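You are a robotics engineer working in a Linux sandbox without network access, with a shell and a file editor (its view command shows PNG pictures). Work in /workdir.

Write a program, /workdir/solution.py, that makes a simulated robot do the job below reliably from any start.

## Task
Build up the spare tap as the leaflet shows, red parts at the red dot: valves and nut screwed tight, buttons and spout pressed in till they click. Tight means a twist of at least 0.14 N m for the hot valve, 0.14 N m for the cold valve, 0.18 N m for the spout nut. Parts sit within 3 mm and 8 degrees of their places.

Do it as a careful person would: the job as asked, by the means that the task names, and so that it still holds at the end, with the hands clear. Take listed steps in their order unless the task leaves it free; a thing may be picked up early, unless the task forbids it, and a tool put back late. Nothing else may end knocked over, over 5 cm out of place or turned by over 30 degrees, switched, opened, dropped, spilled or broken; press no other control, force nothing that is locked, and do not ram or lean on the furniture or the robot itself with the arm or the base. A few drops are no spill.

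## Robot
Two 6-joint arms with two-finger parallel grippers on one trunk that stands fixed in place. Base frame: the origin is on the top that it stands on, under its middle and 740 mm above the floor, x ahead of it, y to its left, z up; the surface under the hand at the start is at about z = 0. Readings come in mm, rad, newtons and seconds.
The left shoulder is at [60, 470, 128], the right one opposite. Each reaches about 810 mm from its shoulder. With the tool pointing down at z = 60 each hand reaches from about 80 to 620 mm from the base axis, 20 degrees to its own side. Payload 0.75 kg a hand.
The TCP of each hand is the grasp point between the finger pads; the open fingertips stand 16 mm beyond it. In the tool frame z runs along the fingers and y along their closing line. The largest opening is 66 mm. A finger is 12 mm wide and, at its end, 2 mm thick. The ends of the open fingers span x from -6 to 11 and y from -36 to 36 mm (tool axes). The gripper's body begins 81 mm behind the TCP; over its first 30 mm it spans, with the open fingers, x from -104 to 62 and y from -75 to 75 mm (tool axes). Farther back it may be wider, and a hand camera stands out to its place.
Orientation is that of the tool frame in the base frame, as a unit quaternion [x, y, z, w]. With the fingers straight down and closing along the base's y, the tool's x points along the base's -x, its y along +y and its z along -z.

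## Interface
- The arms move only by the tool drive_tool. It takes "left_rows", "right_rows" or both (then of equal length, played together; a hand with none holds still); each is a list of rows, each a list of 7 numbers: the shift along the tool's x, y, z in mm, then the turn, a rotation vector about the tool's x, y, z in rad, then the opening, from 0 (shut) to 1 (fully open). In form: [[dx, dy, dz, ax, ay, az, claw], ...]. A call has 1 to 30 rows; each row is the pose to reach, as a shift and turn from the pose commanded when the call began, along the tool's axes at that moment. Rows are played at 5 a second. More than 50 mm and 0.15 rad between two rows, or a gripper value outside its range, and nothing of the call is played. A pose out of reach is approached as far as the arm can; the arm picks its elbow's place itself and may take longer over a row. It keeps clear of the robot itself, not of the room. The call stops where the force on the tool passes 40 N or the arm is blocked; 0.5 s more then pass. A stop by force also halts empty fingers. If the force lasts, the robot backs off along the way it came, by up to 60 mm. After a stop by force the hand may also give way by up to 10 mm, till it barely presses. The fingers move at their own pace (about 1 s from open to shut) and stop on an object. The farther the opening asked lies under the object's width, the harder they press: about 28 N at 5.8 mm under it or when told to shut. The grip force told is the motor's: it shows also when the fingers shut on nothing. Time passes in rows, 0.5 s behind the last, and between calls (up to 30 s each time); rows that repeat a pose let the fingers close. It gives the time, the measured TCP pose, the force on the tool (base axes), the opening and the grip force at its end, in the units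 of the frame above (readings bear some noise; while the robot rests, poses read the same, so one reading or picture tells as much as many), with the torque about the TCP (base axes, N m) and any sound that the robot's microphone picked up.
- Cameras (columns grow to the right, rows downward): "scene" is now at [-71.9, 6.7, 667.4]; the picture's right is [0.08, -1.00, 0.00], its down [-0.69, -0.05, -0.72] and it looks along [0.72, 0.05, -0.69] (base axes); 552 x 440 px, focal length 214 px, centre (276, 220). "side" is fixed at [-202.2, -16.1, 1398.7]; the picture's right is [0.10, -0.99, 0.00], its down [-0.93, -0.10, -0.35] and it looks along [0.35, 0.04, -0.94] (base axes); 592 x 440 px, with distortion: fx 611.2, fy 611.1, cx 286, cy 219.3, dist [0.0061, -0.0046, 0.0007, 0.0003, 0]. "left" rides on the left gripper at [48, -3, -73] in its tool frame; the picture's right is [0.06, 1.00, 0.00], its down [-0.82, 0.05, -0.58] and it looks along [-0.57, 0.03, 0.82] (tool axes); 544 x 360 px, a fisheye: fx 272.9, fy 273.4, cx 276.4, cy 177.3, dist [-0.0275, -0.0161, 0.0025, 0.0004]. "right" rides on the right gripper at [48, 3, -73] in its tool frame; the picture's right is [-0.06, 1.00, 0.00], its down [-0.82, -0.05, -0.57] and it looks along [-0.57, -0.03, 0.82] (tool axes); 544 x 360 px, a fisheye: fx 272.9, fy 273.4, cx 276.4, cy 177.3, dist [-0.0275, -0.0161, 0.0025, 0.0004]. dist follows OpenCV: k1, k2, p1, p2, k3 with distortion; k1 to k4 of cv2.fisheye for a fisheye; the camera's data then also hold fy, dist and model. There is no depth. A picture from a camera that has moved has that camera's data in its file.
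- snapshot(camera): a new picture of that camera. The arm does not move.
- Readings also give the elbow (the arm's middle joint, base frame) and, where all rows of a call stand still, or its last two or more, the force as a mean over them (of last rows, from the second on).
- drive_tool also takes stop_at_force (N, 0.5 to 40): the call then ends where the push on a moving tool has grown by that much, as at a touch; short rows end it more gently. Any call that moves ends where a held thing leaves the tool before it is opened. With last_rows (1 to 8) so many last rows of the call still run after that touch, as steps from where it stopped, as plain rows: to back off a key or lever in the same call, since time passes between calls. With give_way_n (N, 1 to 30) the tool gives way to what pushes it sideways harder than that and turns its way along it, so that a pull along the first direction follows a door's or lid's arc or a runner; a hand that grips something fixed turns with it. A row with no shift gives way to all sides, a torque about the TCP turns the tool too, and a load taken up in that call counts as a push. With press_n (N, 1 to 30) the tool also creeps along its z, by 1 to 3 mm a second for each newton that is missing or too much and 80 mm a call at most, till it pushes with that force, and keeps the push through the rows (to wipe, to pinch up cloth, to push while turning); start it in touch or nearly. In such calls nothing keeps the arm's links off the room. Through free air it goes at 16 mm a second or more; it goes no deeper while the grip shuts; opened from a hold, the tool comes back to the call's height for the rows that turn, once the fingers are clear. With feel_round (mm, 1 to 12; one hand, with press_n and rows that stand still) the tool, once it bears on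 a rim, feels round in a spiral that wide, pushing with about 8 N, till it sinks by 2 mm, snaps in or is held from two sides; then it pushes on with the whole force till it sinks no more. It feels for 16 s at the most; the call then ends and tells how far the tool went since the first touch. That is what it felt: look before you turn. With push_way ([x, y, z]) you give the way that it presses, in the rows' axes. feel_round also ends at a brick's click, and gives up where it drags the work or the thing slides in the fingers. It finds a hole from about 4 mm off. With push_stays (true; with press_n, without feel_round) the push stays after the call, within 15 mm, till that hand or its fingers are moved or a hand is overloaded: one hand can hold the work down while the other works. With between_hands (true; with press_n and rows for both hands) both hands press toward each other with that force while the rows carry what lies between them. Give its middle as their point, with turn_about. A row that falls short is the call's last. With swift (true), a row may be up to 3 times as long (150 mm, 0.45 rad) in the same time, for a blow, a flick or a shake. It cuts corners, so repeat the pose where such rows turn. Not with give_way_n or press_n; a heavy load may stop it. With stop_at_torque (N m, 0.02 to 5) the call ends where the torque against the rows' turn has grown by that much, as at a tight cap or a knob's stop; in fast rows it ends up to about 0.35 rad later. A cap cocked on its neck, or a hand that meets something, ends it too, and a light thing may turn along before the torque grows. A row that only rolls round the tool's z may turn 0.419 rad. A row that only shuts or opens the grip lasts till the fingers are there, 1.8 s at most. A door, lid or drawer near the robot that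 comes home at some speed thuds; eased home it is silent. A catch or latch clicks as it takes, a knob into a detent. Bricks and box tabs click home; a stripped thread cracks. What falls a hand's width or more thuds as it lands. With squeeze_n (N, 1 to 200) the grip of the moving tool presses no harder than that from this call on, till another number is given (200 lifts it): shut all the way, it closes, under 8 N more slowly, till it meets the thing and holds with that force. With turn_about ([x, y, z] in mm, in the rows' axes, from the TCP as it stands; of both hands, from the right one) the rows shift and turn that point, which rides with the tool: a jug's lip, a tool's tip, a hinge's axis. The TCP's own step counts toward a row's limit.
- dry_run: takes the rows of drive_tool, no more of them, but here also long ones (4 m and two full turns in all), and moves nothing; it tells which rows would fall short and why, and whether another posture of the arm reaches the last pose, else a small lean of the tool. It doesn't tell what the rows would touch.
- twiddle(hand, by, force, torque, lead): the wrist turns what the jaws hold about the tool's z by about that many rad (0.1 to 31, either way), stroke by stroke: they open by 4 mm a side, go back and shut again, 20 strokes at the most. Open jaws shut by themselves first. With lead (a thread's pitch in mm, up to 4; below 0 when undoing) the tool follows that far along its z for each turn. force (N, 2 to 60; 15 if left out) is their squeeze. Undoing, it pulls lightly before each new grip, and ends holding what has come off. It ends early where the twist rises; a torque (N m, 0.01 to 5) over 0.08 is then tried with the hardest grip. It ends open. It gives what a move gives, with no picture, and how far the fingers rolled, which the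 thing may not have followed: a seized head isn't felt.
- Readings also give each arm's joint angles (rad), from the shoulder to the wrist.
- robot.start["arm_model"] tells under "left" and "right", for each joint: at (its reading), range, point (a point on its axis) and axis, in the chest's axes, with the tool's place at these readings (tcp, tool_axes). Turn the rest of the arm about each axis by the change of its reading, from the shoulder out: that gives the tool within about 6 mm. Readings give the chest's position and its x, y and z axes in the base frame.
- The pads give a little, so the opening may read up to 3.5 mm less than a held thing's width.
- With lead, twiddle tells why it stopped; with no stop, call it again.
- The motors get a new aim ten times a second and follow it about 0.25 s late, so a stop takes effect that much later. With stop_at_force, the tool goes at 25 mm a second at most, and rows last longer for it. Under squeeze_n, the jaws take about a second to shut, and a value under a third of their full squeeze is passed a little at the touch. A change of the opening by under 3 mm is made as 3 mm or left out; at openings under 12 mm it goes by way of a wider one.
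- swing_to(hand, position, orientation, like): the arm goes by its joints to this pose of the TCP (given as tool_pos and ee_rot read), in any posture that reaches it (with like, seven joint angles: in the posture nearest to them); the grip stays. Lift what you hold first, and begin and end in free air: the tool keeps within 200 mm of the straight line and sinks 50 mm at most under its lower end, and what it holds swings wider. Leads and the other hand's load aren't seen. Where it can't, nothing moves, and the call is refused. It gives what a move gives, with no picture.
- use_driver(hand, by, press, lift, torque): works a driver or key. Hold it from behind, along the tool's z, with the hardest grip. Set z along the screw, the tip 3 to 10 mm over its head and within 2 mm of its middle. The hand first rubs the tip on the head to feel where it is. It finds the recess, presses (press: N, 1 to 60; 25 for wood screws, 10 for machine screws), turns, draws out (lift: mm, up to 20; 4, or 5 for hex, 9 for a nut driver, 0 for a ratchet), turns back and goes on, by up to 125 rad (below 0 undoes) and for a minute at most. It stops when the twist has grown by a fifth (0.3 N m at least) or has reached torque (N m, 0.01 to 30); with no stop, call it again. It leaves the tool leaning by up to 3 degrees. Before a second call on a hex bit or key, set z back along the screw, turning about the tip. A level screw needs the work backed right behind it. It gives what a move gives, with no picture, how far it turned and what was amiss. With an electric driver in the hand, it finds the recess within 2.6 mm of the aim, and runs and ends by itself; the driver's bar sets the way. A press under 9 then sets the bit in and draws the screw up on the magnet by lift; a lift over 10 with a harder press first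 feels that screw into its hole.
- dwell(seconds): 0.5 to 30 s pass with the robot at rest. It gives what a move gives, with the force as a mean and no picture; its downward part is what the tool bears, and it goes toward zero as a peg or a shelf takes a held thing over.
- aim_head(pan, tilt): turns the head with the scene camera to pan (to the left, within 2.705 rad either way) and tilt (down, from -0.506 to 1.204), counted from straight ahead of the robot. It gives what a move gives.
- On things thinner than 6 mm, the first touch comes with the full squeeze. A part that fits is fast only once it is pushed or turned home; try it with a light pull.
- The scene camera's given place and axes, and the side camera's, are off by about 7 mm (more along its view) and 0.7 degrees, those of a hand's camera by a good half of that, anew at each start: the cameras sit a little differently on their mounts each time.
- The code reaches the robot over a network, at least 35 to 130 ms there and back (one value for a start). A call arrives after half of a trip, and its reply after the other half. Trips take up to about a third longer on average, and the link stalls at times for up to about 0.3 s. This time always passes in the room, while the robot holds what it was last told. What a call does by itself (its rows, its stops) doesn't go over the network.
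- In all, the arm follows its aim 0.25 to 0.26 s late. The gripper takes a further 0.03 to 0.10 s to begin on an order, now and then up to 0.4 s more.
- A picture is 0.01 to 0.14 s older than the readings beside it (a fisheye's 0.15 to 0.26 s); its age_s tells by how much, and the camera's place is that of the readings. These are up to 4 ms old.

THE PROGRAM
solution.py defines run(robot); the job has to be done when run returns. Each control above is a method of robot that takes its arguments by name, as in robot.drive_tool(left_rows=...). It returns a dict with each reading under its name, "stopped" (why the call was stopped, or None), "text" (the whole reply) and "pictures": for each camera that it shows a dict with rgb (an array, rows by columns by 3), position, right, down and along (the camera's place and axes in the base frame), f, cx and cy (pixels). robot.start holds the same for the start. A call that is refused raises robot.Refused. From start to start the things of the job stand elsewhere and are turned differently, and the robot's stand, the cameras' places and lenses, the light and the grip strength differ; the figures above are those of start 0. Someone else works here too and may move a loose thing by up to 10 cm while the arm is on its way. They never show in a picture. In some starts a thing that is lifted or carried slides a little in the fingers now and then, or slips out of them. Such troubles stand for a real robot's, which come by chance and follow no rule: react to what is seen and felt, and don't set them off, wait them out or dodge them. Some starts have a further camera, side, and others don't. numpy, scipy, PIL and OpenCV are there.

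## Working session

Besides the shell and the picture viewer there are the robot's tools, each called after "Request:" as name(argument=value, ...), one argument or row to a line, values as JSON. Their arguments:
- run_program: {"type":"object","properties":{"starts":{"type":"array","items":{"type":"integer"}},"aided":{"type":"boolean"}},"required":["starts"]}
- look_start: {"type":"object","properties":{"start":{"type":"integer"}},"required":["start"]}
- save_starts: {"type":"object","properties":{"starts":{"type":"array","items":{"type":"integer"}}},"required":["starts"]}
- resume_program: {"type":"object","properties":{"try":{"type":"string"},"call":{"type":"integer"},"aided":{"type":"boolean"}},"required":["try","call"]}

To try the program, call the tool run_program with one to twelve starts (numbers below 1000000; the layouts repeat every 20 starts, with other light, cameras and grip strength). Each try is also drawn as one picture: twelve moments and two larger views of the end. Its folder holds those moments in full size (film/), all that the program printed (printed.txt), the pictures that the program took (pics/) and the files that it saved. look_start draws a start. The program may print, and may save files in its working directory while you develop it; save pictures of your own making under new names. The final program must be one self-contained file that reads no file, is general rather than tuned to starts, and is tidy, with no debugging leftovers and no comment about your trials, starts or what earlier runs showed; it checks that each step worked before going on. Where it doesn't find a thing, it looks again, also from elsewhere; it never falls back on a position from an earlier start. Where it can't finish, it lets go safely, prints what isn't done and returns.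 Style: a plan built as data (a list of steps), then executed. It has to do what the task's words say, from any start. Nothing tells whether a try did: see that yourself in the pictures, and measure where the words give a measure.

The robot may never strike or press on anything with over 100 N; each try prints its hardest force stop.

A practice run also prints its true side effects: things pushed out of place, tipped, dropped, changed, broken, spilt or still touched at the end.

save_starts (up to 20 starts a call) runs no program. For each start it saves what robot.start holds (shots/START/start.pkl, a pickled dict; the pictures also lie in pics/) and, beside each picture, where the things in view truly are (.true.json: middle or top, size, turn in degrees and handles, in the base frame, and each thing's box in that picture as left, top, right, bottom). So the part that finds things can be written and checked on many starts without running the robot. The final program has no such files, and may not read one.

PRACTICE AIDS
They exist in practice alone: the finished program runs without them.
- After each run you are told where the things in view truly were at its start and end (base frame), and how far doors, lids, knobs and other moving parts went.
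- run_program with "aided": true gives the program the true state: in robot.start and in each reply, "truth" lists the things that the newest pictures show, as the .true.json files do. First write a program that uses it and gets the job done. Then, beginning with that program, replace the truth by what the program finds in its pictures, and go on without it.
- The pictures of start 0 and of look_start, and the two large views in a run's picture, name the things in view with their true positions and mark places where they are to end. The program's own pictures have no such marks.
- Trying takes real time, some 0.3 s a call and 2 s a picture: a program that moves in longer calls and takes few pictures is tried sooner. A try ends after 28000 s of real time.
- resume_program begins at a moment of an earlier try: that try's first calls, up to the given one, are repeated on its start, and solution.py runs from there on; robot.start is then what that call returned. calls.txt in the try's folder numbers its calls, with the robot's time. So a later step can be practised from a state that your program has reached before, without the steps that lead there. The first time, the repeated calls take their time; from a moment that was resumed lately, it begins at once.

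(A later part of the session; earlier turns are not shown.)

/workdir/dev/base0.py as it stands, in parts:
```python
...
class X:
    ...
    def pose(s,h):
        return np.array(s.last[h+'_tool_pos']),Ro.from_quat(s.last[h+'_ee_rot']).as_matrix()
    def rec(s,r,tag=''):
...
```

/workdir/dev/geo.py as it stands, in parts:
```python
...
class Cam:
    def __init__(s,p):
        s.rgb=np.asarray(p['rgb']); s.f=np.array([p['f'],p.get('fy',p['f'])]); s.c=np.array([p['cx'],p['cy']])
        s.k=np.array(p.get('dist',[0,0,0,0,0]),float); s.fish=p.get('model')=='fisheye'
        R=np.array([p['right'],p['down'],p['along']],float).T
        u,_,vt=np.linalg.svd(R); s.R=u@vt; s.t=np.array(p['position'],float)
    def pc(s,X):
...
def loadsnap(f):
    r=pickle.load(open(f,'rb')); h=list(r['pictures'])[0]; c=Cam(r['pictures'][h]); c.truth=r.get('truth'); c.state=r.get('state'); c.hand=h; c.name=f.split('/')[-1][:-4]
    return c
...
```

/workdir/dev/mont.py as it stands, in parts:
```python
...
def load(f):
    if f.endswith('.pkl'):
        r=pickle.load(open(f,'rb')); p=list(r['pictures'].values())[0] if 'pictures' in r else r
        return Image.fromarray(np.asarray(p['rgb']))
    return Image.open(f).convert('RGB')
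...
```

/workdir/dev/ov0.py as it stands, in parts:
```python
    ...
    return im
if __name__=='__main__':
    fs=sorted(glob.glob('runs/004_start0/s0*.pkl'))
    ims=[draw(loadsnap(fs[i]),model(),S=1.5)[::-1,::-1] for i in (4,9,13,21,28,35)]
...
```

```bash
cd /workdir; head -24 runs/005_start0/printed.txt | cut -c1-220; python3 dev/mont.py runs/005_start0/s00[0-5]*.pkl -c 3 -s 1
```

```text
start t 4.4 p [326.3  54.6 155.3] rot [-0.57 -0.34  0.11] F [0.5, 0.4, 0.8] T [0.05, 0.06, 0.02] w 66.0 0.0 None
dwell t 7.0 p [326.3  54.6 155.3] rot [-0.57 -0.34  0.11] F [0.6, 0.5, 0.2] T [0.05, 0.06, -0.01] w 66.0 0.0 None
dwell t 12.5 p [326.3  54.6 155.3] rot [-0.57 -0.34  0.11] F [0.1, 0.7, 1.6] T [0.04, 0.07, 0.0] w 66.0 0.0 None
tang
[[ 1.    2.    3.    4.    5.    6.    7.    6.    5.    4.    3.    2.    1.    0.   -1.   -2.   -3.   -4.   -5.   -6.   -7.   -6.   -5.   -4.   -3.   -2.   -1.    0.  ]
 [ 0.    0.12  0.34  1.74  2.54  3.58  4.44  4.44  4.44  4.44  4.36  2.66  2.66  1.76  0.3  -0.14 -0.7  -1.6  -4.02 -4.38 -5.48 -5.84 -5.84 -5.9  -5.9  -5.18 -4.16 -2.84]
 [ 0.   -0.16 -0.12 -0.32 -1.22 -0.94 -0.92 -0.92 -0.92 -0.92 -0.98 -0.88 -0.88 -1.18 -1.4  -1.48 -1.4  -1.7  -1.64 -1.66 -1.86 -1.88 -1.88 -1.8  -1.8  -1.76 -1.62 -1.38]
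 [ 0.   -0.6  -0.6  -1.2  -3.   -3.1  -3.2  -3.2  -3.2  -3.2  -3.2  -3.4  -3.4  -3.2  -3.2  -3.2  -3.3  -3.2  -3.8  -3.8  -3.9  -3.9  -3.9  -3.9  -3.9  -3.9  -4.   -3.9 ]]
rad
[[ 1.    2.    3.    4.    5.    6.    7.    6.    5.    4.    3.    2.    1.    0.   -1.   -2.   -3.   -4.   -5.   -6.   -7.   -6.   -5.   -4.   -3.   -2.   -1.    0.  ]
 [ 0.58  0.82  1.06  1.18  1.04  1.08  1.18  1.18  1.18  1.32  1.32  1.5   1.36  1.6   1.92  1.82  2.02  2.08  2.26  2.18  2.38  2.38  2.38  2.3   2.24  2.16  2.16  2.14]
 [ 0.06  1.74  1.92  2.76  3.78  5.06  5.26  5.26  5.26  5.24  5.24  3.5   3.02  1.7   0.44 -0.26 -1.86 -2.44 -3.18 -3.74 -5.84 -5.84 -5.84 -4.4  -4.32 -2.88 -1.88 -1.02]
 [ 0.1  -0.5   0.2   0.4  -0.4   0.    0.2   0.2   0.2   0.2   0.2  -3.4  -4.1  -7.   -8.5  -9.3  -9.1  -9.3  -9.4  -9.2  -9.3  -9.3  -9.3  -7.1  -7.   -3.5  -1.4   0.2 ]]
z
[[ 1.    2.    3.    4.    5.    6.    7.    6.    5.    4.    3.    2.    1.    0.   -1.   -2.   -3.   -4.   -5.   -6.   -7.   -6.   -5.   -4.   -3.   -2.   -1.    0.  ]
 [-0.02 -0.2  -0.14 -0.12 -0.26 -0.2  -0.14 -0.3  -0.3  -0.32 -0.22 -0.28 -0.46 -0.28 -0.36 -0.1  -0.1  -0.36 -0.26 -0.26 -0.28 -0.28 -0.28 -0.38 -0.32 -0.42 -0.42 -0.04]
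 [ 0.36  0.1   0.02 -0.34  0.18  0.6   0.02  0.4   0.4   0.76  1.46  2.04  2.28  2.04  2.48  2.3   2.3   2.48  2.18  2.18  2.54  2.54  2.54  1.84  1.76  1.06  1.06  0.22]
 [ 0.    1.    1.4   1.4   3.    5.2   5.7   6.    6.1   6.1   5.9   5.8   5.2   3.8   3.7   2.2   1.8   0.7  -2.4  -2.5  -2.5  -2.5  -2.6  -2.9  -2.9  -3.   -3.   -2.9 ]]
dither(0, 0, 0) t 80.8 p [324.8  56.  151.2] rot [0.11 0.   0.11] F [-2.5, 3.4, -1.3] T [-0.02, 0.04, -0.01] w 66.0 0.0 None
dither(0, 0, 0) t 83.2 p [324.6  55.2 152.2] rot [ 0.   -0.11  0.11] F [-0.7, 0.9, 0.8] T [0.03, 0.08, -0.02] w 66.0 0.0 None
dither(0.5, 0, 0) t 85.6 p [325.6  54.3 152.7] rot [-0.34 -0.34  0.  ] F [0.5, -0.1, -0.5] T [-0.06, -0.02, 0.0] w 66.0 0.1 None
dither(0.5, 0, 0) t 88.0 p [326.2  55.3 152. ] rot [-0.23 -0.23  0.11] F [-0.9, 1.1, 0.1] T [-0.04, 0.03, -0.01] w 66.0 0.0 None
dither(0, 0.5, 0) t 90.4 p [326.6  55.9 151.9] rot [-0.11 -0.23  0.11] F [-1.0, 0.8, 0.1] T [-0.02, 0.01, 0.01] w 66.0 0.1 None
dither(0, -0.5, 0) t 92.8 p [325.2  54.9 151.8] rot [-0.23 -0.23  0.  ] F [-0.1, 0.6, 0.0] T [0.02, 0.04, -0.02] w 66.0 0.0 None
```

View /workdir/v/a.png

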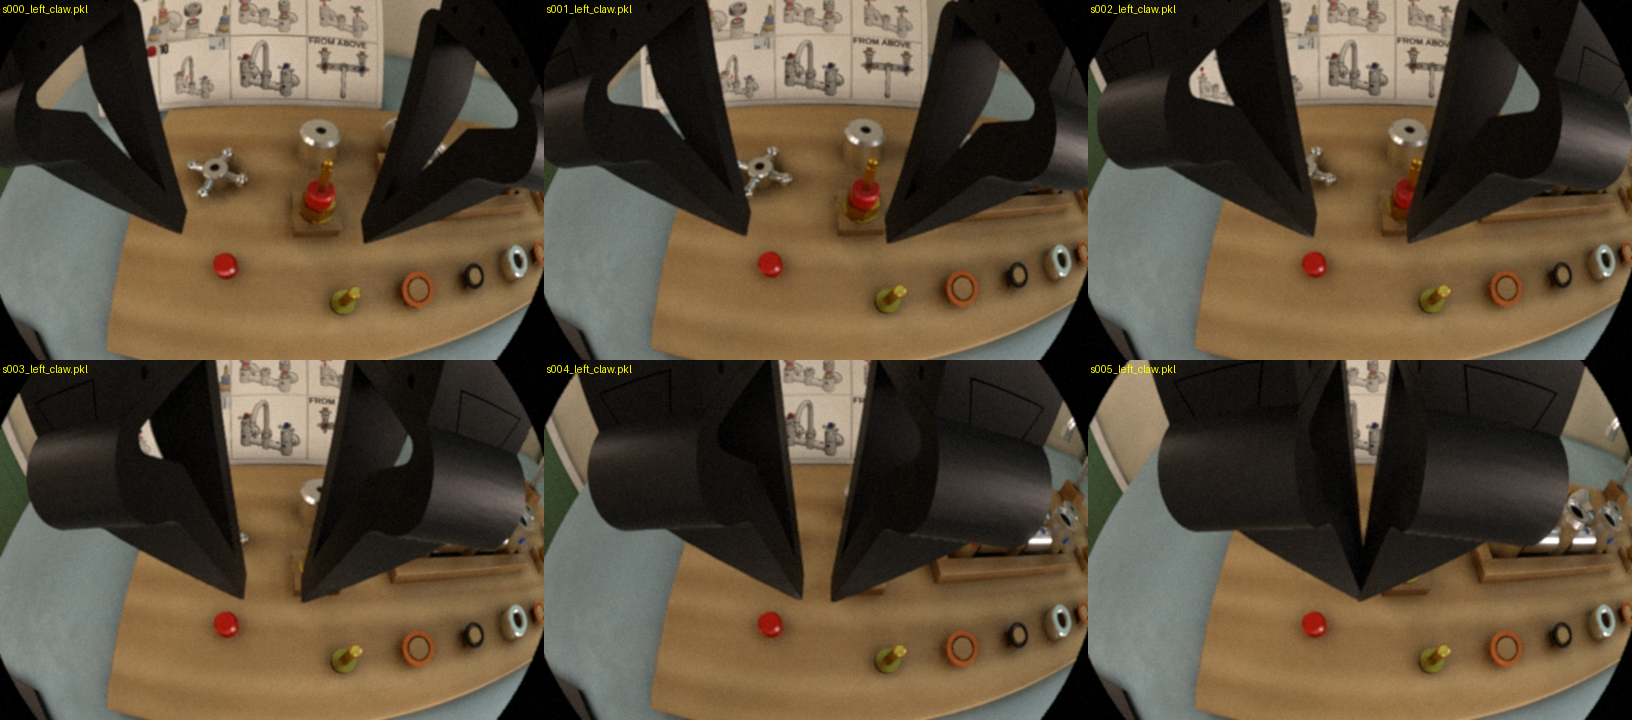

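```bash
cd /workdir; mkdir -p src; cat > src/a_geometry.py <<'EOF'
import cv2
import numpy as np
from scipy.ndimage import gaussian_filter1d, maximum_filter
from scipy.spatial import ConvexHull
from scipy.spatial.transform import Rotation

# ---------------------------------------------------------------------------
# Poses: 4 x 4 matrices, in mm
# ---------------------------------------------------------------------------

X, Y, Z = np.eye(3)


def rot(vector):
    return Rotation.from_rotvec(vector).as_matrix()


def rotvec(matrix):
    return Rotation.from_matrix(matrix[:3, :3]).as_rotvec()


def pose(place=(0, 0, 0), axes=None):
    result = np.eye(4)
    result[:3, 3] = place
    if axes is not None:
        result[:3, :3] = axes[:3, :3]
    return result


def inverse(p):
    return pose(-p[:3, :3].T @ p[:3, 3], p[:3, :3].T)


def apply(p, points):
    return np.asarray(points, float) @ p[:3, :3].T + p[:3, 3]


def unit(v):
    return v / (np.linalg.norm(v, axis=-1, keepdims=True) + 1e-12)


def nudge(step, about):
    """The motion that turns by step[3:] about a point and then shifts by step[:3]."""
    turn = rot(step[3:])
    return pose(about + step[:3] - turn @ about, turn)


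def turn_onto(a, b):
    """The least rotation that takes the direction a to the direction b."""
    axis = np.cross(a, b)
    return rot(unit(axis) * np.arctan2(np.linalg.norm(axis), a @ b))


def along(place, direction):
    """A pose at a place with its z axis in a direction."""
    return pose(place, turn_onto(Z, unit(np.array(direction, float))))


def angle_between(a, b):
    return float(np.arctan2(np.linalg.norm(np.cross(a, b)), a @ b))


def wrap(angle, period=2 * np.pi):
    return (angle + period / 2) % period - period / 2


def heading(direction):
    return float(np.arctan2(direction[1], direction[0]))


# ---------------------------------------------------------------------------
# Solids: each tells the edges that it shows to an eye, and what it hides
# ---------------------------------------------------------------------------

def line_samples(a, b, outward, eye, spacing):
    """Rows of (point, tangent, outward) along a straight edge, about evenly spread for the eye."""
    count = int(np.clip(angle_between(a - eye, b - eye) / spacing, 1, 60))
    share = ((np.arange(count) + 0.5) / count)[:, None]
    near, far = np.linalg.norm(a - eye), np.linalg.norm(b - eye)
    share = share * near / (share * near + (1 - share) * far)
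    return np.hstack([a + share * (b - a), np.tile(np.r_[unit(b - a), outward], (count, 1))])


class Turned:
    """A solid of revolution about its z axis.

    The profile is a list of (radius, height), running up the outside and down the inside;
    a third number marks a corner that shows as a rim.
    """

    def __init__(self, profile, frame=None, outline=True):
        self.frame = np.eye(4) if frame is None else frame
        self.outline = outline
        self.corners = np.array([corner[:2] for corner in profile], float)
        self.rims = [i for i, corner in enumerate(profile) if len(corner) > 2]
        run = np.roll(self.corners, -1, 0) - self.corners
        self.normals = unit(np.c_[run[:, 1], -run[:, 0]])
        low, high = self.corners[:, 1].min(), self.corners[:, 1].max()
        self.middle = np.array([0, 0, (low + high) / 2])
        self.size = np.hypot(self.corners[:, 0].max(), (high - low) / 2)

    def edges(self, eye, spacing):
        found = []
        for i in self.rims:
            r, z = self.corners[i]
            count = int(np.clip(2 * np.pi * r / np.linalg.norm(eye - z * Z) / spacing, 8, 96))
            a = np.arange(count) * 2 * np.pi / count
            radial = np.c_[np.cos(a), np.sin(a), np.zeros(count)]
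            out = unit(self.normals[i] + self.normals[i - 1])
            found.append(np.hstack([r * radial + z * Z, np.cross(Z, radial), out[0] * radial + out[1] * Z]))
        if self.outline:
            reach = np.hypot(eye[0], eye[1])
            for (r0, z0), (r1, z1), (nr, nz) in zip(self.corners, self.corners[1:], self.normals):
                if nr > 0.5 and abs(z1 - z0) > 1.9 and reach > 1e-6:
                    cosine = (nr * r0 + nz * (z0 - eye[2])) / (nr * reach)
                    for side in (-1, 1) if abs(cosine) < 0.95 else ():
                        a = heading(eye) + side * np.arccos(cosine)
                        radial = np.array([np.cos(a), np.sin(a), 0])
                        found.append(line_samples(r0 * radial + z0 * Z, r1 * radial + z1 * Z,
                                                  nr * radial + nz * Z, eye, spacing))
        return found

    def hides(self, eye, points):
        run = eye - points
        r0, z0 = self.corners.T
        r1, z1 = np.roll(self.corners, -1, 0).T
        z1 = np.where(abs(z1 - z0) < 1e-3, z0 + 1e-3, z1)
        slope = (r1 - r0) / (z1 - z0)
        start, growth = r0 + slope * (points[:, 2:] - z0), slope * run[:, 2:]
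        a = (run[:, :2] ** 2).sum(1)[:, None] - growth ** 2
        b = (points[:, :2] * run[:, :2]).sum(1)[:, None] - start * growth
        c = (points[:, :2] ** 2).sum(1)[:, None] - start ** 2
        square = b * b - a * c
        root = np.sqrt(np.maximum(square, 0))
        hidden = np.zeros(len(points), bool)
        for sign in (-1, 1):
            t = (sign * root - b) / np.where(abs(a) < 1e-9, 1e-9, a)
            share = (points[:, 2:] + t * run[:, 2:] - z0) / (z1 - z0)
            hidden |= ((square > 0) & (t > 0) & (t < 1) & (share >= 0) & (share <= 1)).any(1)
        return hidden


class Block:
    """A convex solid, given by its corners, and the pairs of points between which it shows edges."""

    def __init__(self, corners, lines=(), frame=None):
        self.frame = np.eye(4) if frame is None else frame
        self.corners = np.array(corners, float)
        self.planes = np.unique(ConvexHull(self.corners).equations.round(6), axis=0)
        self.middle = self.corners.mean(0)
        self.size = np.linalg.norm(self.corners - self.middle, axis=1).max()
        self.lines = []
        for a, b in np.array(lines, float).reshape(-1, 2, 3):
            touching = abs(self.planes @ np.r_[(a + b) / 2, 1]) < 1e-3
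            self.lines.append((a, b, unit(self.planes[touching, :3].sum(0))))

    def edges(self, eye, spacing):
        return [line_samples(a, b, outward, eye, 2 * spacing) for a, b, outward in self.lines]

    def hides(self, eye, points):
        outside = points @ self.planes[:, :3].T + self.planes[:, 3]
        rate = (eye - points) @ self.planes[:, :3].T
        t = -outside / np.where(abs(rate) < 1e-9, 1e-9, rate)
        enter = np.where(rate < 0, t, 0).max(1)
        leave = np.where(rate >= 0, t, 1).min(1)
        return np.maximum(enter, 0) < np.minimum(leave, 1)


def prism(outline, low, high, uprights=True):
    top = [(x, y, high) for x, y in outline]
    foot = [(x, y, low) for x, y in outline]
    return Block(top + foot, list(zip(top, top[1:] + top[:1])) + (list(zip(top, foot)) if uprights else []))


def box(x0, x1, y0, y1, low, high, uprights=True):
    return prism([(x0, y0), (x1, y0), (x1, y1), (x0, y1)], low, high, uprights)


def rod(a, b, radius, outline=True):
    a, b = np.array(a, float), np.array(b, float)
    length = np.linalg.norm(b - a)
    return Turned([(0, 0), (radius, 0), (radius, length), (0, length)], along(a, b - a), outline)


def edges_of(solids, place, eye, spacing):
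    """Rows of (point, tangent, outward) on the edges of solids that stand at a place."""
    found = [np.zeros((0, 3, 3))]
    for solid in solids:
        frame = place @ solid.frame
        for rows in solid.edges(apply(inverse(frame), eye), spacing):
            rows = rows.reshape(-1, 3, 3) @ frame[:3, :3].T
            rows[:, 0] += frame[:3, 3]
            found.append(rows)
    return np.concatenate(found)


def hidden_by(solids, place, eye, points):
    hidden = np.zeros(len(points), bool)
    sight = unit(points - eye)
    for solid in solids:
        frame = place @ solid.frame
        middle = apply(frame, solid.middle) - eye
        near = ~hidden & (middle @ middle - (sight @ middle) ** 2 < solid.size ** 2)
        if near.any():
            back = inverse(frame)
            hidden[near] = solid.hides(apply(back, eye), apply(back, points[near]))
    return hidden
EOF
cat > src/b_picture.py <<'EOF'


# ---------------------------------------------------------------------------
# Pictures, and the fitting of edges to them
# ---------------------------------------------------------------------------

COLOUR_AXES = np.array([[1 / 3, 1 / 3, 1 / 3], [1.0, -1.0, 0.0], [0.35, 0.35, -0.7]], np.float32)
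STEP = 0.5  # px between the samples across an edge


class Picture:
    """A picture with its lens. eye is the camera's pose; it starts as the robot tells it."""

    def __init__(self, shot):
        self.rgb = np.asarray(shot["rgb"])
        self.focal = np.array([shot["f"], shot.get("fy", shot["f"])])
        self.centre = np.array([shot["cx"], shot["cy"]])
        self.fisheye = np.array(shot["dist"], float) if shot.get("model") == "fisheye" else None
        axes = np.array([shot["right"], shot["down"], shot["along"]], float).T
        self.eye = pose(shot["position"], Rotation.from_matrix(axes).as_matrix())
        smooth = cv2.GaussianBlur(self.rgb.astype(np.float32), (0, 0), 0.6)
        self.tone = np.log(smooth + 0.2 * np.median(smooth) + 5) @ COLOUR_AXES.T

    def lens(self, points):
        """Pixels of points that are given in the camera's axes."""
        if self.fisheye is None:
            return points[..., :2] / np.maximum(points[..., 2:], 1e-3) * self.focal + self.centre
        off = np.linalg.norm(points[..., :2], axis=-1, keepdims=True) + 1e-9
        angle = np.arctan2(off, points[..., 2:])
        bent = angle * np.polyval([*self.fisheye[::-1], 1], np.minimum(angle, 1.3) ** 2)
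        return points[..., :2] * bent / off * self.focal + self.centre

    def pixels(self, points):
        return self.lens(apply(inverse(self.eye), points))

    def rays(self, pixels):
        flat = (np.asarray(pixels, float) - self.centre) / self.focal
        off = np.linalg.norm(flat, axis=-1, keepdims=True) + 1e-9
        angle = np.arctan(off) if self.fisheye is None else off
        for _ in range(0 if self.fisheye is None else 8):
            angle = off / np.polyval([*self.fisheye[::-1], 1], np.minimum(angle, 1.3) ** 2)
        return np.concatenate([flat * np.sin(angle) / off, np.cos(angle)], -1) @ self.eye[:3, :3].T

    def inside(self, pixels, margin=3):
        size = np.array(self.rgb.shape[1::-1])
        within = ((pixels >= margin) & (pixels < size - 1 - margin)).all(-1)
        if self.fisheye is not None:
            within &= np.linalg.norm((pixels - self.centre) / self.focal, axis=-1) < 0.93
        return within

    def sample(self, pixels, image=None):
        pixels = np.asarray(pixels, np.float32)
        return cv2.remap(self.tone if image is None else image, pixels[..., 0], pixels[..., 1],
                         cv2.INTER_LINEAR, borderMode=cv2.BORDER_REPLICATE)


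def visible_edges(picture, solids, place, scenery, spacing=0.012):
    """The edge samples of solids at a place that neither they nor the scenery's (solids, place) hide."""
    eye = picture.eye[:3, 3]
    rows = edges_of(solids, place, eye, spacing)
    rows = rows[picture.inside(picture.pixels(rows[:, 0]))]
    for other, there in [(solids, place), *scenery]:
        rows = rows[~hidden_by(other, there, eye, rows[:, 0] + 0.25 * rows[:, 2])]
    return rows


class Edges:
    """Edge samples in a picture: how strong an edge the picture has at each offset across them."""

    def __init__(self, picture, rows, reach):
        self.picture, self.points = picture, rows[:, 0]
        self.at = picture.pixels(self.points)
        self.lengthwise = unit(picture.pixels(self.points + 0.05 * rows[:, 1]) - self.at)
        self.across = self.lengthwise[:, ::-1] * [1, -1]
        self.offsets = np.arange(-reach, reach + STEP / 2, STEP)
        spots = self.at[:, None] + np.r_[-reach - STEP, self.offsets, reach + STEP][:, None] * self.across[:, None]
        tone = sum(picture.sample(spots + k * self.lengthwise[:, None]) for k in (-1.2, 0, 1.2)) / 3
        self.slope = np.linalg.norm(tone[:, 2:] - tone[:, :-2], axis=-1) / (2 * STEP)
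        strength = self.slope / (self.slope + 0.06)
        peak = np.maximum(strength - gaussian_filter1d(strength, 2.5 / STEP, axis=1, mode="nearest"), 0)
        self.strength = peak / (peak + 0.12)

    def shifts(self, motion):
        """How far across itself each sample goes in the picture when its point makes this motion."""
        return ((self.picture.pixels(apply(motion, self.points)) - self.at) * self.across).sum(1)

    def rates(self, about):
        """The shifts for each of the six parts of a small motion about a point."""
        steps = np.diag([0.1, 0.1, 0.1, 0.001, 0.001, 0.001])
        return np.stack([self.shifts(nudge(step, about)) / step.sum() for step in steps], 1)

    def scores(self, shifts, blur):
        """The mean edge strength for each column of shifts."""
        strength = gaussian_filter1d(self.strength, blur / STEP, axis=1, mode="nearest")
        index = np.clip(np.round((shifts - self.offsets[0]) / STEP).astype(int), 0, len(self.offsets) - 1)
        return np.take_along_axis(strength, index, 1).mean(0)

    def pull(self, shifts, width):
        """Where the edges near these shifts lie, and how much each of them counts."""
        weight = self.strength ** 2 * np.exp(-0.5 * ((self.offsets - shifts[:, None]) / width) ** 2)
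        mass = weight.sum(1)
        return (weight @ self.offsets + 1e-9 * shifts) / (mass + 1e-9), mass / (mass + 0.25)


def settle(edges, rates, spread, start, widths):
    """The small motion that lays the samples on the picture's edges, and its information matrix.

    spread is the expected size of each of the motion's parts; widths is the narrowing reach of the pull.
    """
    prior = np.diag(1 / np.asarray(spread, float) ** 2)
    step, known = np.array(start, float), prior
    for width in widths:
        for _ in range(4):
            aims, weight = edges.pull(rates @ step, width)
            weighted = rates.T * weight / (2.0 * width) ** 2
            known = weighted @ rates + prior
            step = np.linalg.solve(known, weighted @ aims)
    return step, known
EOF
cat > dev/lib.py <<'EOF'
import glob,pickle,sys,os,time
_src=''.join(open(f).read() for f in sorted(glob.glob('/workdir/src/[a-y]_*.py')))
open('/tmp/_all.py','w').write(_src)
exec(compile(_src,'/tmp/_all.py','exec'))
np.set_printoptions(precision=2,suppress=True,linewidth=200)
def loadsnap(f):
    r=pickle.load(open(f,'rb')); h=list(r['pictures'])[0]; c=Picture(r['pictures'][h]); c.truth=r.get('truth'); c.state=r.get('state'); c.hand=h; c.name=f.split('/')[-1][:-4]
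    c.told=c.eye.copy()
    return c
def toolpose(st,h): return pose(st[h+'_tool_pos'],Rotation.from_quat(st[h+'_ee_rot']).as_matrix())
def draw(c,rowsets,S=2,crop=None,flip=True,label=None):
    im=cv2.resize(c.rgb,None,fx=S,fy=S,interpolation=cv2.INTER_CUBIC)
    cols=[(0,255,0),(255,0,255),(0,255,255),(255,255,0)]
    for k,rows in enumerate(rowsets):
        P=rows[:,0] if rows.ndim==3 else rows
        for u in (c.pixels(P)+0.5)*S-0.5:
            if abs(u).max()<5000: cv2.circle(im,tuple(np.round(u*8).astype(int)),7 if S>2 else 5,cols[k%4],-1,cv2.LINE_AA,3)
    if crop: im=im[int(crop[1]*S):int(crop[3]*S),int(crop[0]*S):int(crop[2]*S)]
    im=np.ascontiguousarray(im[::-1,::-1] if flip else im)
    cv2.putText(im,label or getattr(c,'name',''),(3,14),0,0.45,(255,255,0),1,cv2.LINE_AA)
    return im
def sheet(ims,cols,out='v/a.png'):
    h=max(i.shape[0] for i in ims); w=max(i.shape[1] for i in ims)
    W=np.zeros((h*((len(ims)+cols-1)//cols),w*cols,3),np.uint8)
    for k,i in enumerate(ims): W[k//cols*h:k//cols*h+i.shape[0],k%cols*w:k%cols*w+i.shape[1]]=i
    cv2.imwrite(out,W[...,::-1])
EOF
cat > dev/fing0.py <<'EOF'
import sys; sys.path.insert(0,'dev')
from lib import *
fs=sorted(glob.glob('runs/005_start0/s00[0-5]*.pkl'))
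ims=[]
for f in [fs[0],fs[3]]:
    c=loadsnap(f); S=3
    im=cv2.resize((255*(c.rgb/255.)**0.55).astype(np.uint8),None,fx=S,fy=S,interpolation=cv2.INTER_CUBIC)[270:,:1000].copy()
    for x in range(0,340,20):
        cv2.line(im,(x*S+1,0),(x*S+1,8),(255,255,0)); cv2.putText(im,str(x),(x*S-8,20),0,0.35,(255,255,0))
    for y in range(100,360,20):
        cv2.line(im,(0,y*S+1-270),(8,y*S+1-270),(255,255,0)); cv2.putText(im,str(y),(10,y*S+4-270),0,0.35,(255,255,0))
    for x in range(0,340,20):
        for y in range(100,360,20): cv2.circle(im,(x*S+1,y*S+1-270),1,(0,255,0),-1)
    ims.append(im)
sheet(ims,2)
EOF
python3 dev/fing0.py
```

```text
(no output)
```

View /workdir/v/a.png

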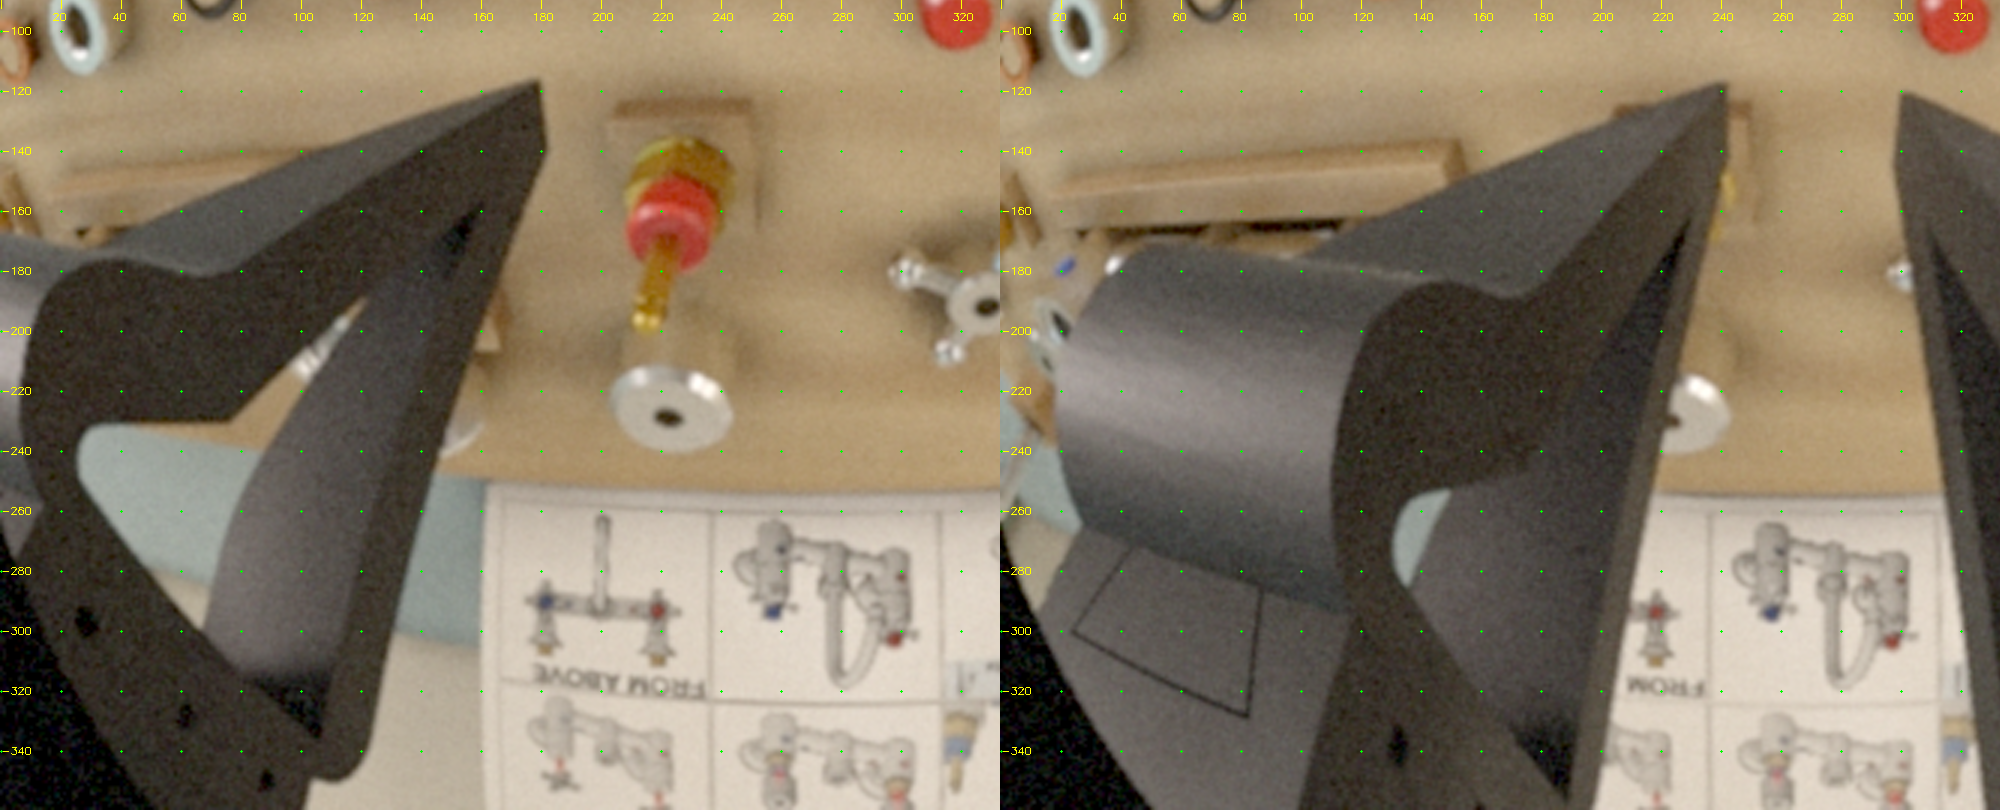

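```bash
cd /workdir; cat > dev/fing1.py <<'EOF'
import sys; sys.path.insert(0,'dev')
from lib import *
fs=sorted(glob.glob('runs/005_start0/s00[0-5]*.pkl'))
cs=[loadsnap(fs[0]),loadsnap(fs[3])]
for c in cs: c.eye=inverse(toolpose(c.state,'left'))@c.eye; print(c.eye)
pts={'A':((179.5,116),(241.5,117)),'B':((181.7,139),(242.5,141)),'D':((72,181),(174,188)),'F':((76,230),(175,246)),'G':((159,159),(229,163)),'dot':((28,296),(132,338)),'hole':((26,242),(131,272)),'cyl':((7,228),(110,252)),'cyltop':((38,176),(146,184))}
for k,uv in pts.items():
    A=np.zeros((3,3));b=np.zeros(3)
    for c,u in zip(cs,uv):
        d=c.rays(u); o=c.eye[:3,3]+Y*c.state['left_grip_width']/2
        M=np.eye(3)-np.outer(d,d); A+=M; b+=M@o
    p=np.linalg.solve(A,b); print(k,p,[ (c.pixels(p-Y*c.state['left_grip_width']/2)-u) for c,u in zip(cs,uv)])
def ony(c,u,y):
    d=c.rays(u); o=c.eye[:3,3]+Y*c.state['left_grip_width']/2
    return o+d*(y-o[1])/d[1]
for u in [(122,341),(140,262),(110,350)]: print(u,[ony(cs[0],u,y) for y in(-2,-3,-4)])
for u in [(20,225),(45,174),(28,265)]: print(u,[ony(cs[1],u,y) for y in(-20,-25,-30)])
EOF
python3 dev/fing1.py
```

```text
[[  0.06  -0.82  -0.57  49.16]
 [  1.     0.05   0.04  -4.27]
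 [ -0.    -0.58   0.82 -72.83]
 [  0.     0.     0.     1.  ]]
[[  0.06  -0.82  -0.58  49.01]
 [  1.     0.05   0.04  -4.31]
 [ -0.    -0.58   0.82 -72.82]
 [  0.     0.     0.     1.  ]]
A [11.76 -4.16 15.8 ] [array([-0.01,  0.32]), array([ 0.02, -0.33])]
B [ 3.26 -3.57 13.86] [array([-0.02,  0.39]), array([ 0.02, -0.4 ])]
D [ 22.46  -9.25 -39.51] [array([-0.01,  0.19]), array([ 0.01, -0.22])]
F [ 13.66  -9.41 -44.27] [array([-0.05,  0.49]), array([ 0.04, -0.58])]
G [ 5.15 -5.79 -3.85] [array([-0.06,  0.93]), array([ 0.07, -0.98])]
dot [ 15.35 -11.09 -62.96] [array([-0.03,  0.15]), array([ 0.02, -0.2 ])]
hole [ 21.87 -10.7  -56.05] [array([-0.09,  0.67]), array([ 0.09, -0.89])]
cyl [ 26.77 -11.2  -57.48] [array([ 0.17, -1.73]), array([-0.14,  2.43])]
cyltop [ 28.82  -9.83 -46.99] [array([-0.02,  0.37]), array([ 0.03, -0.48])]
(122, 341) [array([ -7.67,  -2.  , -57.64]), array([ -9.52,  -3.  , -57.15]), array([-11.37,  -4.  , -56.65])]
(140, 262) [array([ -4.  ,  -2.  , -36.65]), array([ -5.73,  -3.  , -35.47]), array([ -7.46,  -4.  , -34.29])]
(110, 350) [array([ -3.48,  -2.  , -61.79]), array([ -5.19,  -3.  , -61.43]), array([ -6.9 ,  -4.  , -61.08])]
(20, 225) [array([ 33.23, -20.  , -61.29]), array([ 30.16, -25.  , -59.05]), array([ 27.1 , -30.  , -56.81])]
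(45, 174) [array([ 34.88, -20.  , -54.39]), array([ 32.14, -25.  , -50.81]), array([ 29.39, -30.  , -47.23])]
(28, 265) [array([ 29.25, -20.  , -63.52]), array([ 25.41, -25.  , -61.72]), array([ 21.57, -30.  , -59.91])]
```

```bash
cd /workdir; python3 - <<'EOF'
p='src/b_picture.py'; s=open(p).read()
s=s.replace('''    def sample(self, pixels, image=None):''','''    def edge_maps(self, blur):
        """For each of eight directions across an edge, how strong such an edge is near each pixel."""
        if blur not in self.maps:
            gx, gy = (cv2.Sobel(self.tone, cv2.CV_32F, *d, scale=1 / 8) for d in ((1, 0), (0, 1)))
            slope = [np.linalg.norm(float(np.cos(a)) * gx + float(np.sin(a)) * gy, axis=-1)
                     for a in np.arange(8) * np.pi / 8]
            maps = []
            for k in range(8):
                own = np.maximum(slope[k] - 1.3 * slope[k - 4] - 0.006, 0)
                near = cv2.GaussianBlur(own / (own + 0.04), (0, 0), blur)
                maps.append(near - cv2.GaussianBlur(near, (0, 0), 4 * blur))
            self.maps[blur] = np.array(maps) * (1 + blur)
        return self.maps[blur]

    def sample(self, pixels, image=None):''')
s=s.replace('''@ COLOUR_AXES.T
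''','''@ COLOUR_AXES.T
        self.maps = {}
''')
s+='''

def grid(*axes):
    return np.stack(np.meshgrid(*axes, indexing="ij"), -1).reshape(-1, len(axes))


def span(reach, step):
    return np.arange(-round(reach / step), round(reach / step) + 1) * step


def sweep(picture, rows, about, steps, blur):
    """How well the edge samples lie on the picture's edges after each of many small motions."""
    points = rows[:, 0]
    at = picture.pixels(points)
    way = picture.pixels(points + 0.05 * rows[:, 1]) - at
    kind = np.round(np.arctan2(-way[:, 0], way[:, 1]) / np.pi * 8).astype(int) % 8
    maps = picture.edge_maps(blur)
    turns = Rotation.from_rotvec(steps[:, 3:]).as_matrix()
    scores = []
    for part in np.array_split(np.arange(len(steps)), 1 + len(steps) * len(points) // 400000):
        moved = (points - about) @ turns[part].transpose(0, 2, 1) + about + steps[part, None, :3]
        pixels = picture.pixels(moved)
        u, v = np.clip(np.round(pixels).astype(int), 0, np.array(maps.shape[:0:-1]) - 1).transpose(2, 0, 1)
        scores.append((maps[kind, v, u] * picture.inside(pixels)).mean(1))
    return np.concatenate(scores)
'''
open(p,'w').write(s)
EOF
cat > dev/kit0.py <<'EOF'
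from lib import *
R='rim'
def finger(side,w,off=(0,0,0)):
    tip=[(12.5,-1,17),(1,-1,16),(12,3,17),(1,3,16),(-14,3,-60),(-14,32,-60),(23,4,-39),(22,24,-39)]
    base=[(31,4,-45),(31,40,-45),(29,4,-60),(29,40,-60),(10,4,-45),(10,40,-45),(10,4,-90),(10,40,-90),(24,4,-90),(24,40,-90),(24,4,-39),(24,40,-39)]
    return [Block(np.array(p)*[1,side,1]+[0,side*w/2,0]+off) for p in (tip,base)]
def fingers(w,off=(0,0,0)): return finger(1,w,off)+finger(-1,w,off)
S={}
S['board']=[box(-140,140,-340,340,-24,0,False)]
S['jumper']=[Turned([(0,0),(9,0,R),(9,5.5,R),(3.5,5.5),(3.5,35),(0,35)])]
S['washer']=[Turned([(10.7,0),(14.5,0,R),(14.5,2.5,R),(10.7,2.5,R)])]
S['seal']=[Turned([(8.5,0),(12.5,0),(12.5,2,R),(11,4),(9,4),(8.5,3,R)])]
S['nut']=[Turned([(9,0),(18,0,R),(18,16),(16,18),(9,18,R)])]
S['valve']=[Turned([(0,0),(14.5,12),(14.5,14),(12,14),(12,26),(10,26),(10,40,R),(4,41),(4,70),(0,70)])]
S['shroud']=[Turned([(17,0),(19,0),(19,31,R),(16,34),(4.5,34,R)])]
S['head']=[Turned([(4,0),(10.5,0),(10.5,17,R),(4.2,18,R)],outline=False)]
S['button']=[Turned([(0,0),(9,0,R),(9,11,R),(8,12),(0,12)])]
def things(o=(313,-20)):
    T=[('board',pose([o[0],o[1],24]))]
    for s in (1,-1):
        for k,x,y,z in [('jumper',-90,160,24),('washer',-90,100,34),('shroud',55,165,24),('head',25,260,24),('valve',-15,175,25),('button',-60,245,24)]:
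            T.append((k,pose([o[0]+x,o[1]+s*y,z])))
    T+=[('seal',pose([o[0]-90,o[1]+35,34])),('nut',pose([o[0]-90,o[1]-35,24]))]
    return T
OCC=[([Block([(x,y,z) for x in(290,395) for y in(-130,90) for z in (24,80)])],np.eye(4)),([Block([(x,y,z) for x in(455,470) for y in(80,420) for z in (0,260)])],np.eye(4))]
def rowsfor(c,T,occ=OCC,fing=True,S=S,off=(0,0,0)):
    sc=[(S[k],p) for k,p in T]+occ
    if fing:
        tool=c.eye@inverse(c.told)@toolpose(c.state,c.hand)
        sc=sc+[(fingers(c.state[c.hand+'_grip_width'],off),tool)]
    return [visible_edges(c,S[k],p,[x for x in sc if x[1] is not p]) for k,p in T]
def track(c,T,coarse=True,**kw):
    if coarse:
        rows=np.concatenate(rowsfor(c,T,**kw)); e=c.eye[:3,3]
        for reach,step,blur in [(0.09,0.015,3),(0.02,0.007,1.5)]:
            g=grid(span(reach,step),span(reach,step),span(reach*0.7,step*1.3))@c.eye[:3,:3].T
            steps=np.c_[0*g,g]; sc=sweep(c,rows[::2],e,steps,blur)
            m=nudge(steps[sc.argmax()],e); c.eye=inverse(m)@c.eye
    for widths in [(5,3,2),(3,2,1.3),(1.3,0.9)]:
        rows=np.concatenate(rowsfor(c,T,**kw)); e=c.eye[:3,3]
        E=Edges(c,rows,12); J=E.rates(e)
        st,known=settle(E,J,[8,8,8,.05,.05,.05],np.zeros(6),widths)
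        c.eye=inverse(nudge(st,e))@c.eye
    return E.scores((J@st)[:,None],0.7)[0],len(rows),np.sqrt(np.diag(np.linalg.inv(known)))
if __name__=='__main__':
    fs=sorted(glob.glob('runs/005_start0/s0*yaw.pkl'))+sorted(glob.glob('runs/004_start0/s0*.pkl'))[4:35]
    T=things(); ims=[]; out=[]; corr=np.eye(4)
    for i,f in enumerate(fs):
        c=loadsnap(f); t0=time.time()
        if i>=10: c.eye=c.told@corr0
        sc,n,sd=track(c,T,off=(0,-4,0))
        d=inverse(c.told)@c.eye
        if i==0: corr0=d
        w=c.eye@inverse(c.told)
        print(c.name,'%.2f'%sc,n,'dp',c.eye[:3,3]-c.told[:3,3],'rot',np.degrees(rotvec(w)),'sd',sd[:3],np.degrees(sd[3:]),'%.1fs'%(time.time()-t0))
        out.append((f,c.eye))
        if i in(0,3,10,15,19,27,31,34,37): ims.append(draw(c,[np.concatenate(rowsfor(c,T,off=(0,-4,0)))],S=1.2))
    sheet(ims,3); pickle.dump(out,open('dev/eyes0.pkl','wb'))
EOF
cd dev; ln -sfn ../runs runs; ln -sfn ../v v; cd ..; PYTHONPATH=dev python3 dev/kit0.py
```

```text
Traceback (most recent call last):
  File "/workdir/dev/kit0.py", line 1, in <module>
    from lib import *
  File "/workdir/dev/lib.py", line 4, in <module>
    exec(compile(_src,'/tmp/_all.py','exec'))
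    ~~~~^^^^^^^^^^^^^^^^^^^^^^^^^^^^^^^^^^^^^
  File "/tmp/_all.py", line 1, in <module>
    import cv2
ModuleNotFoundError: No module named 'cv2'
```

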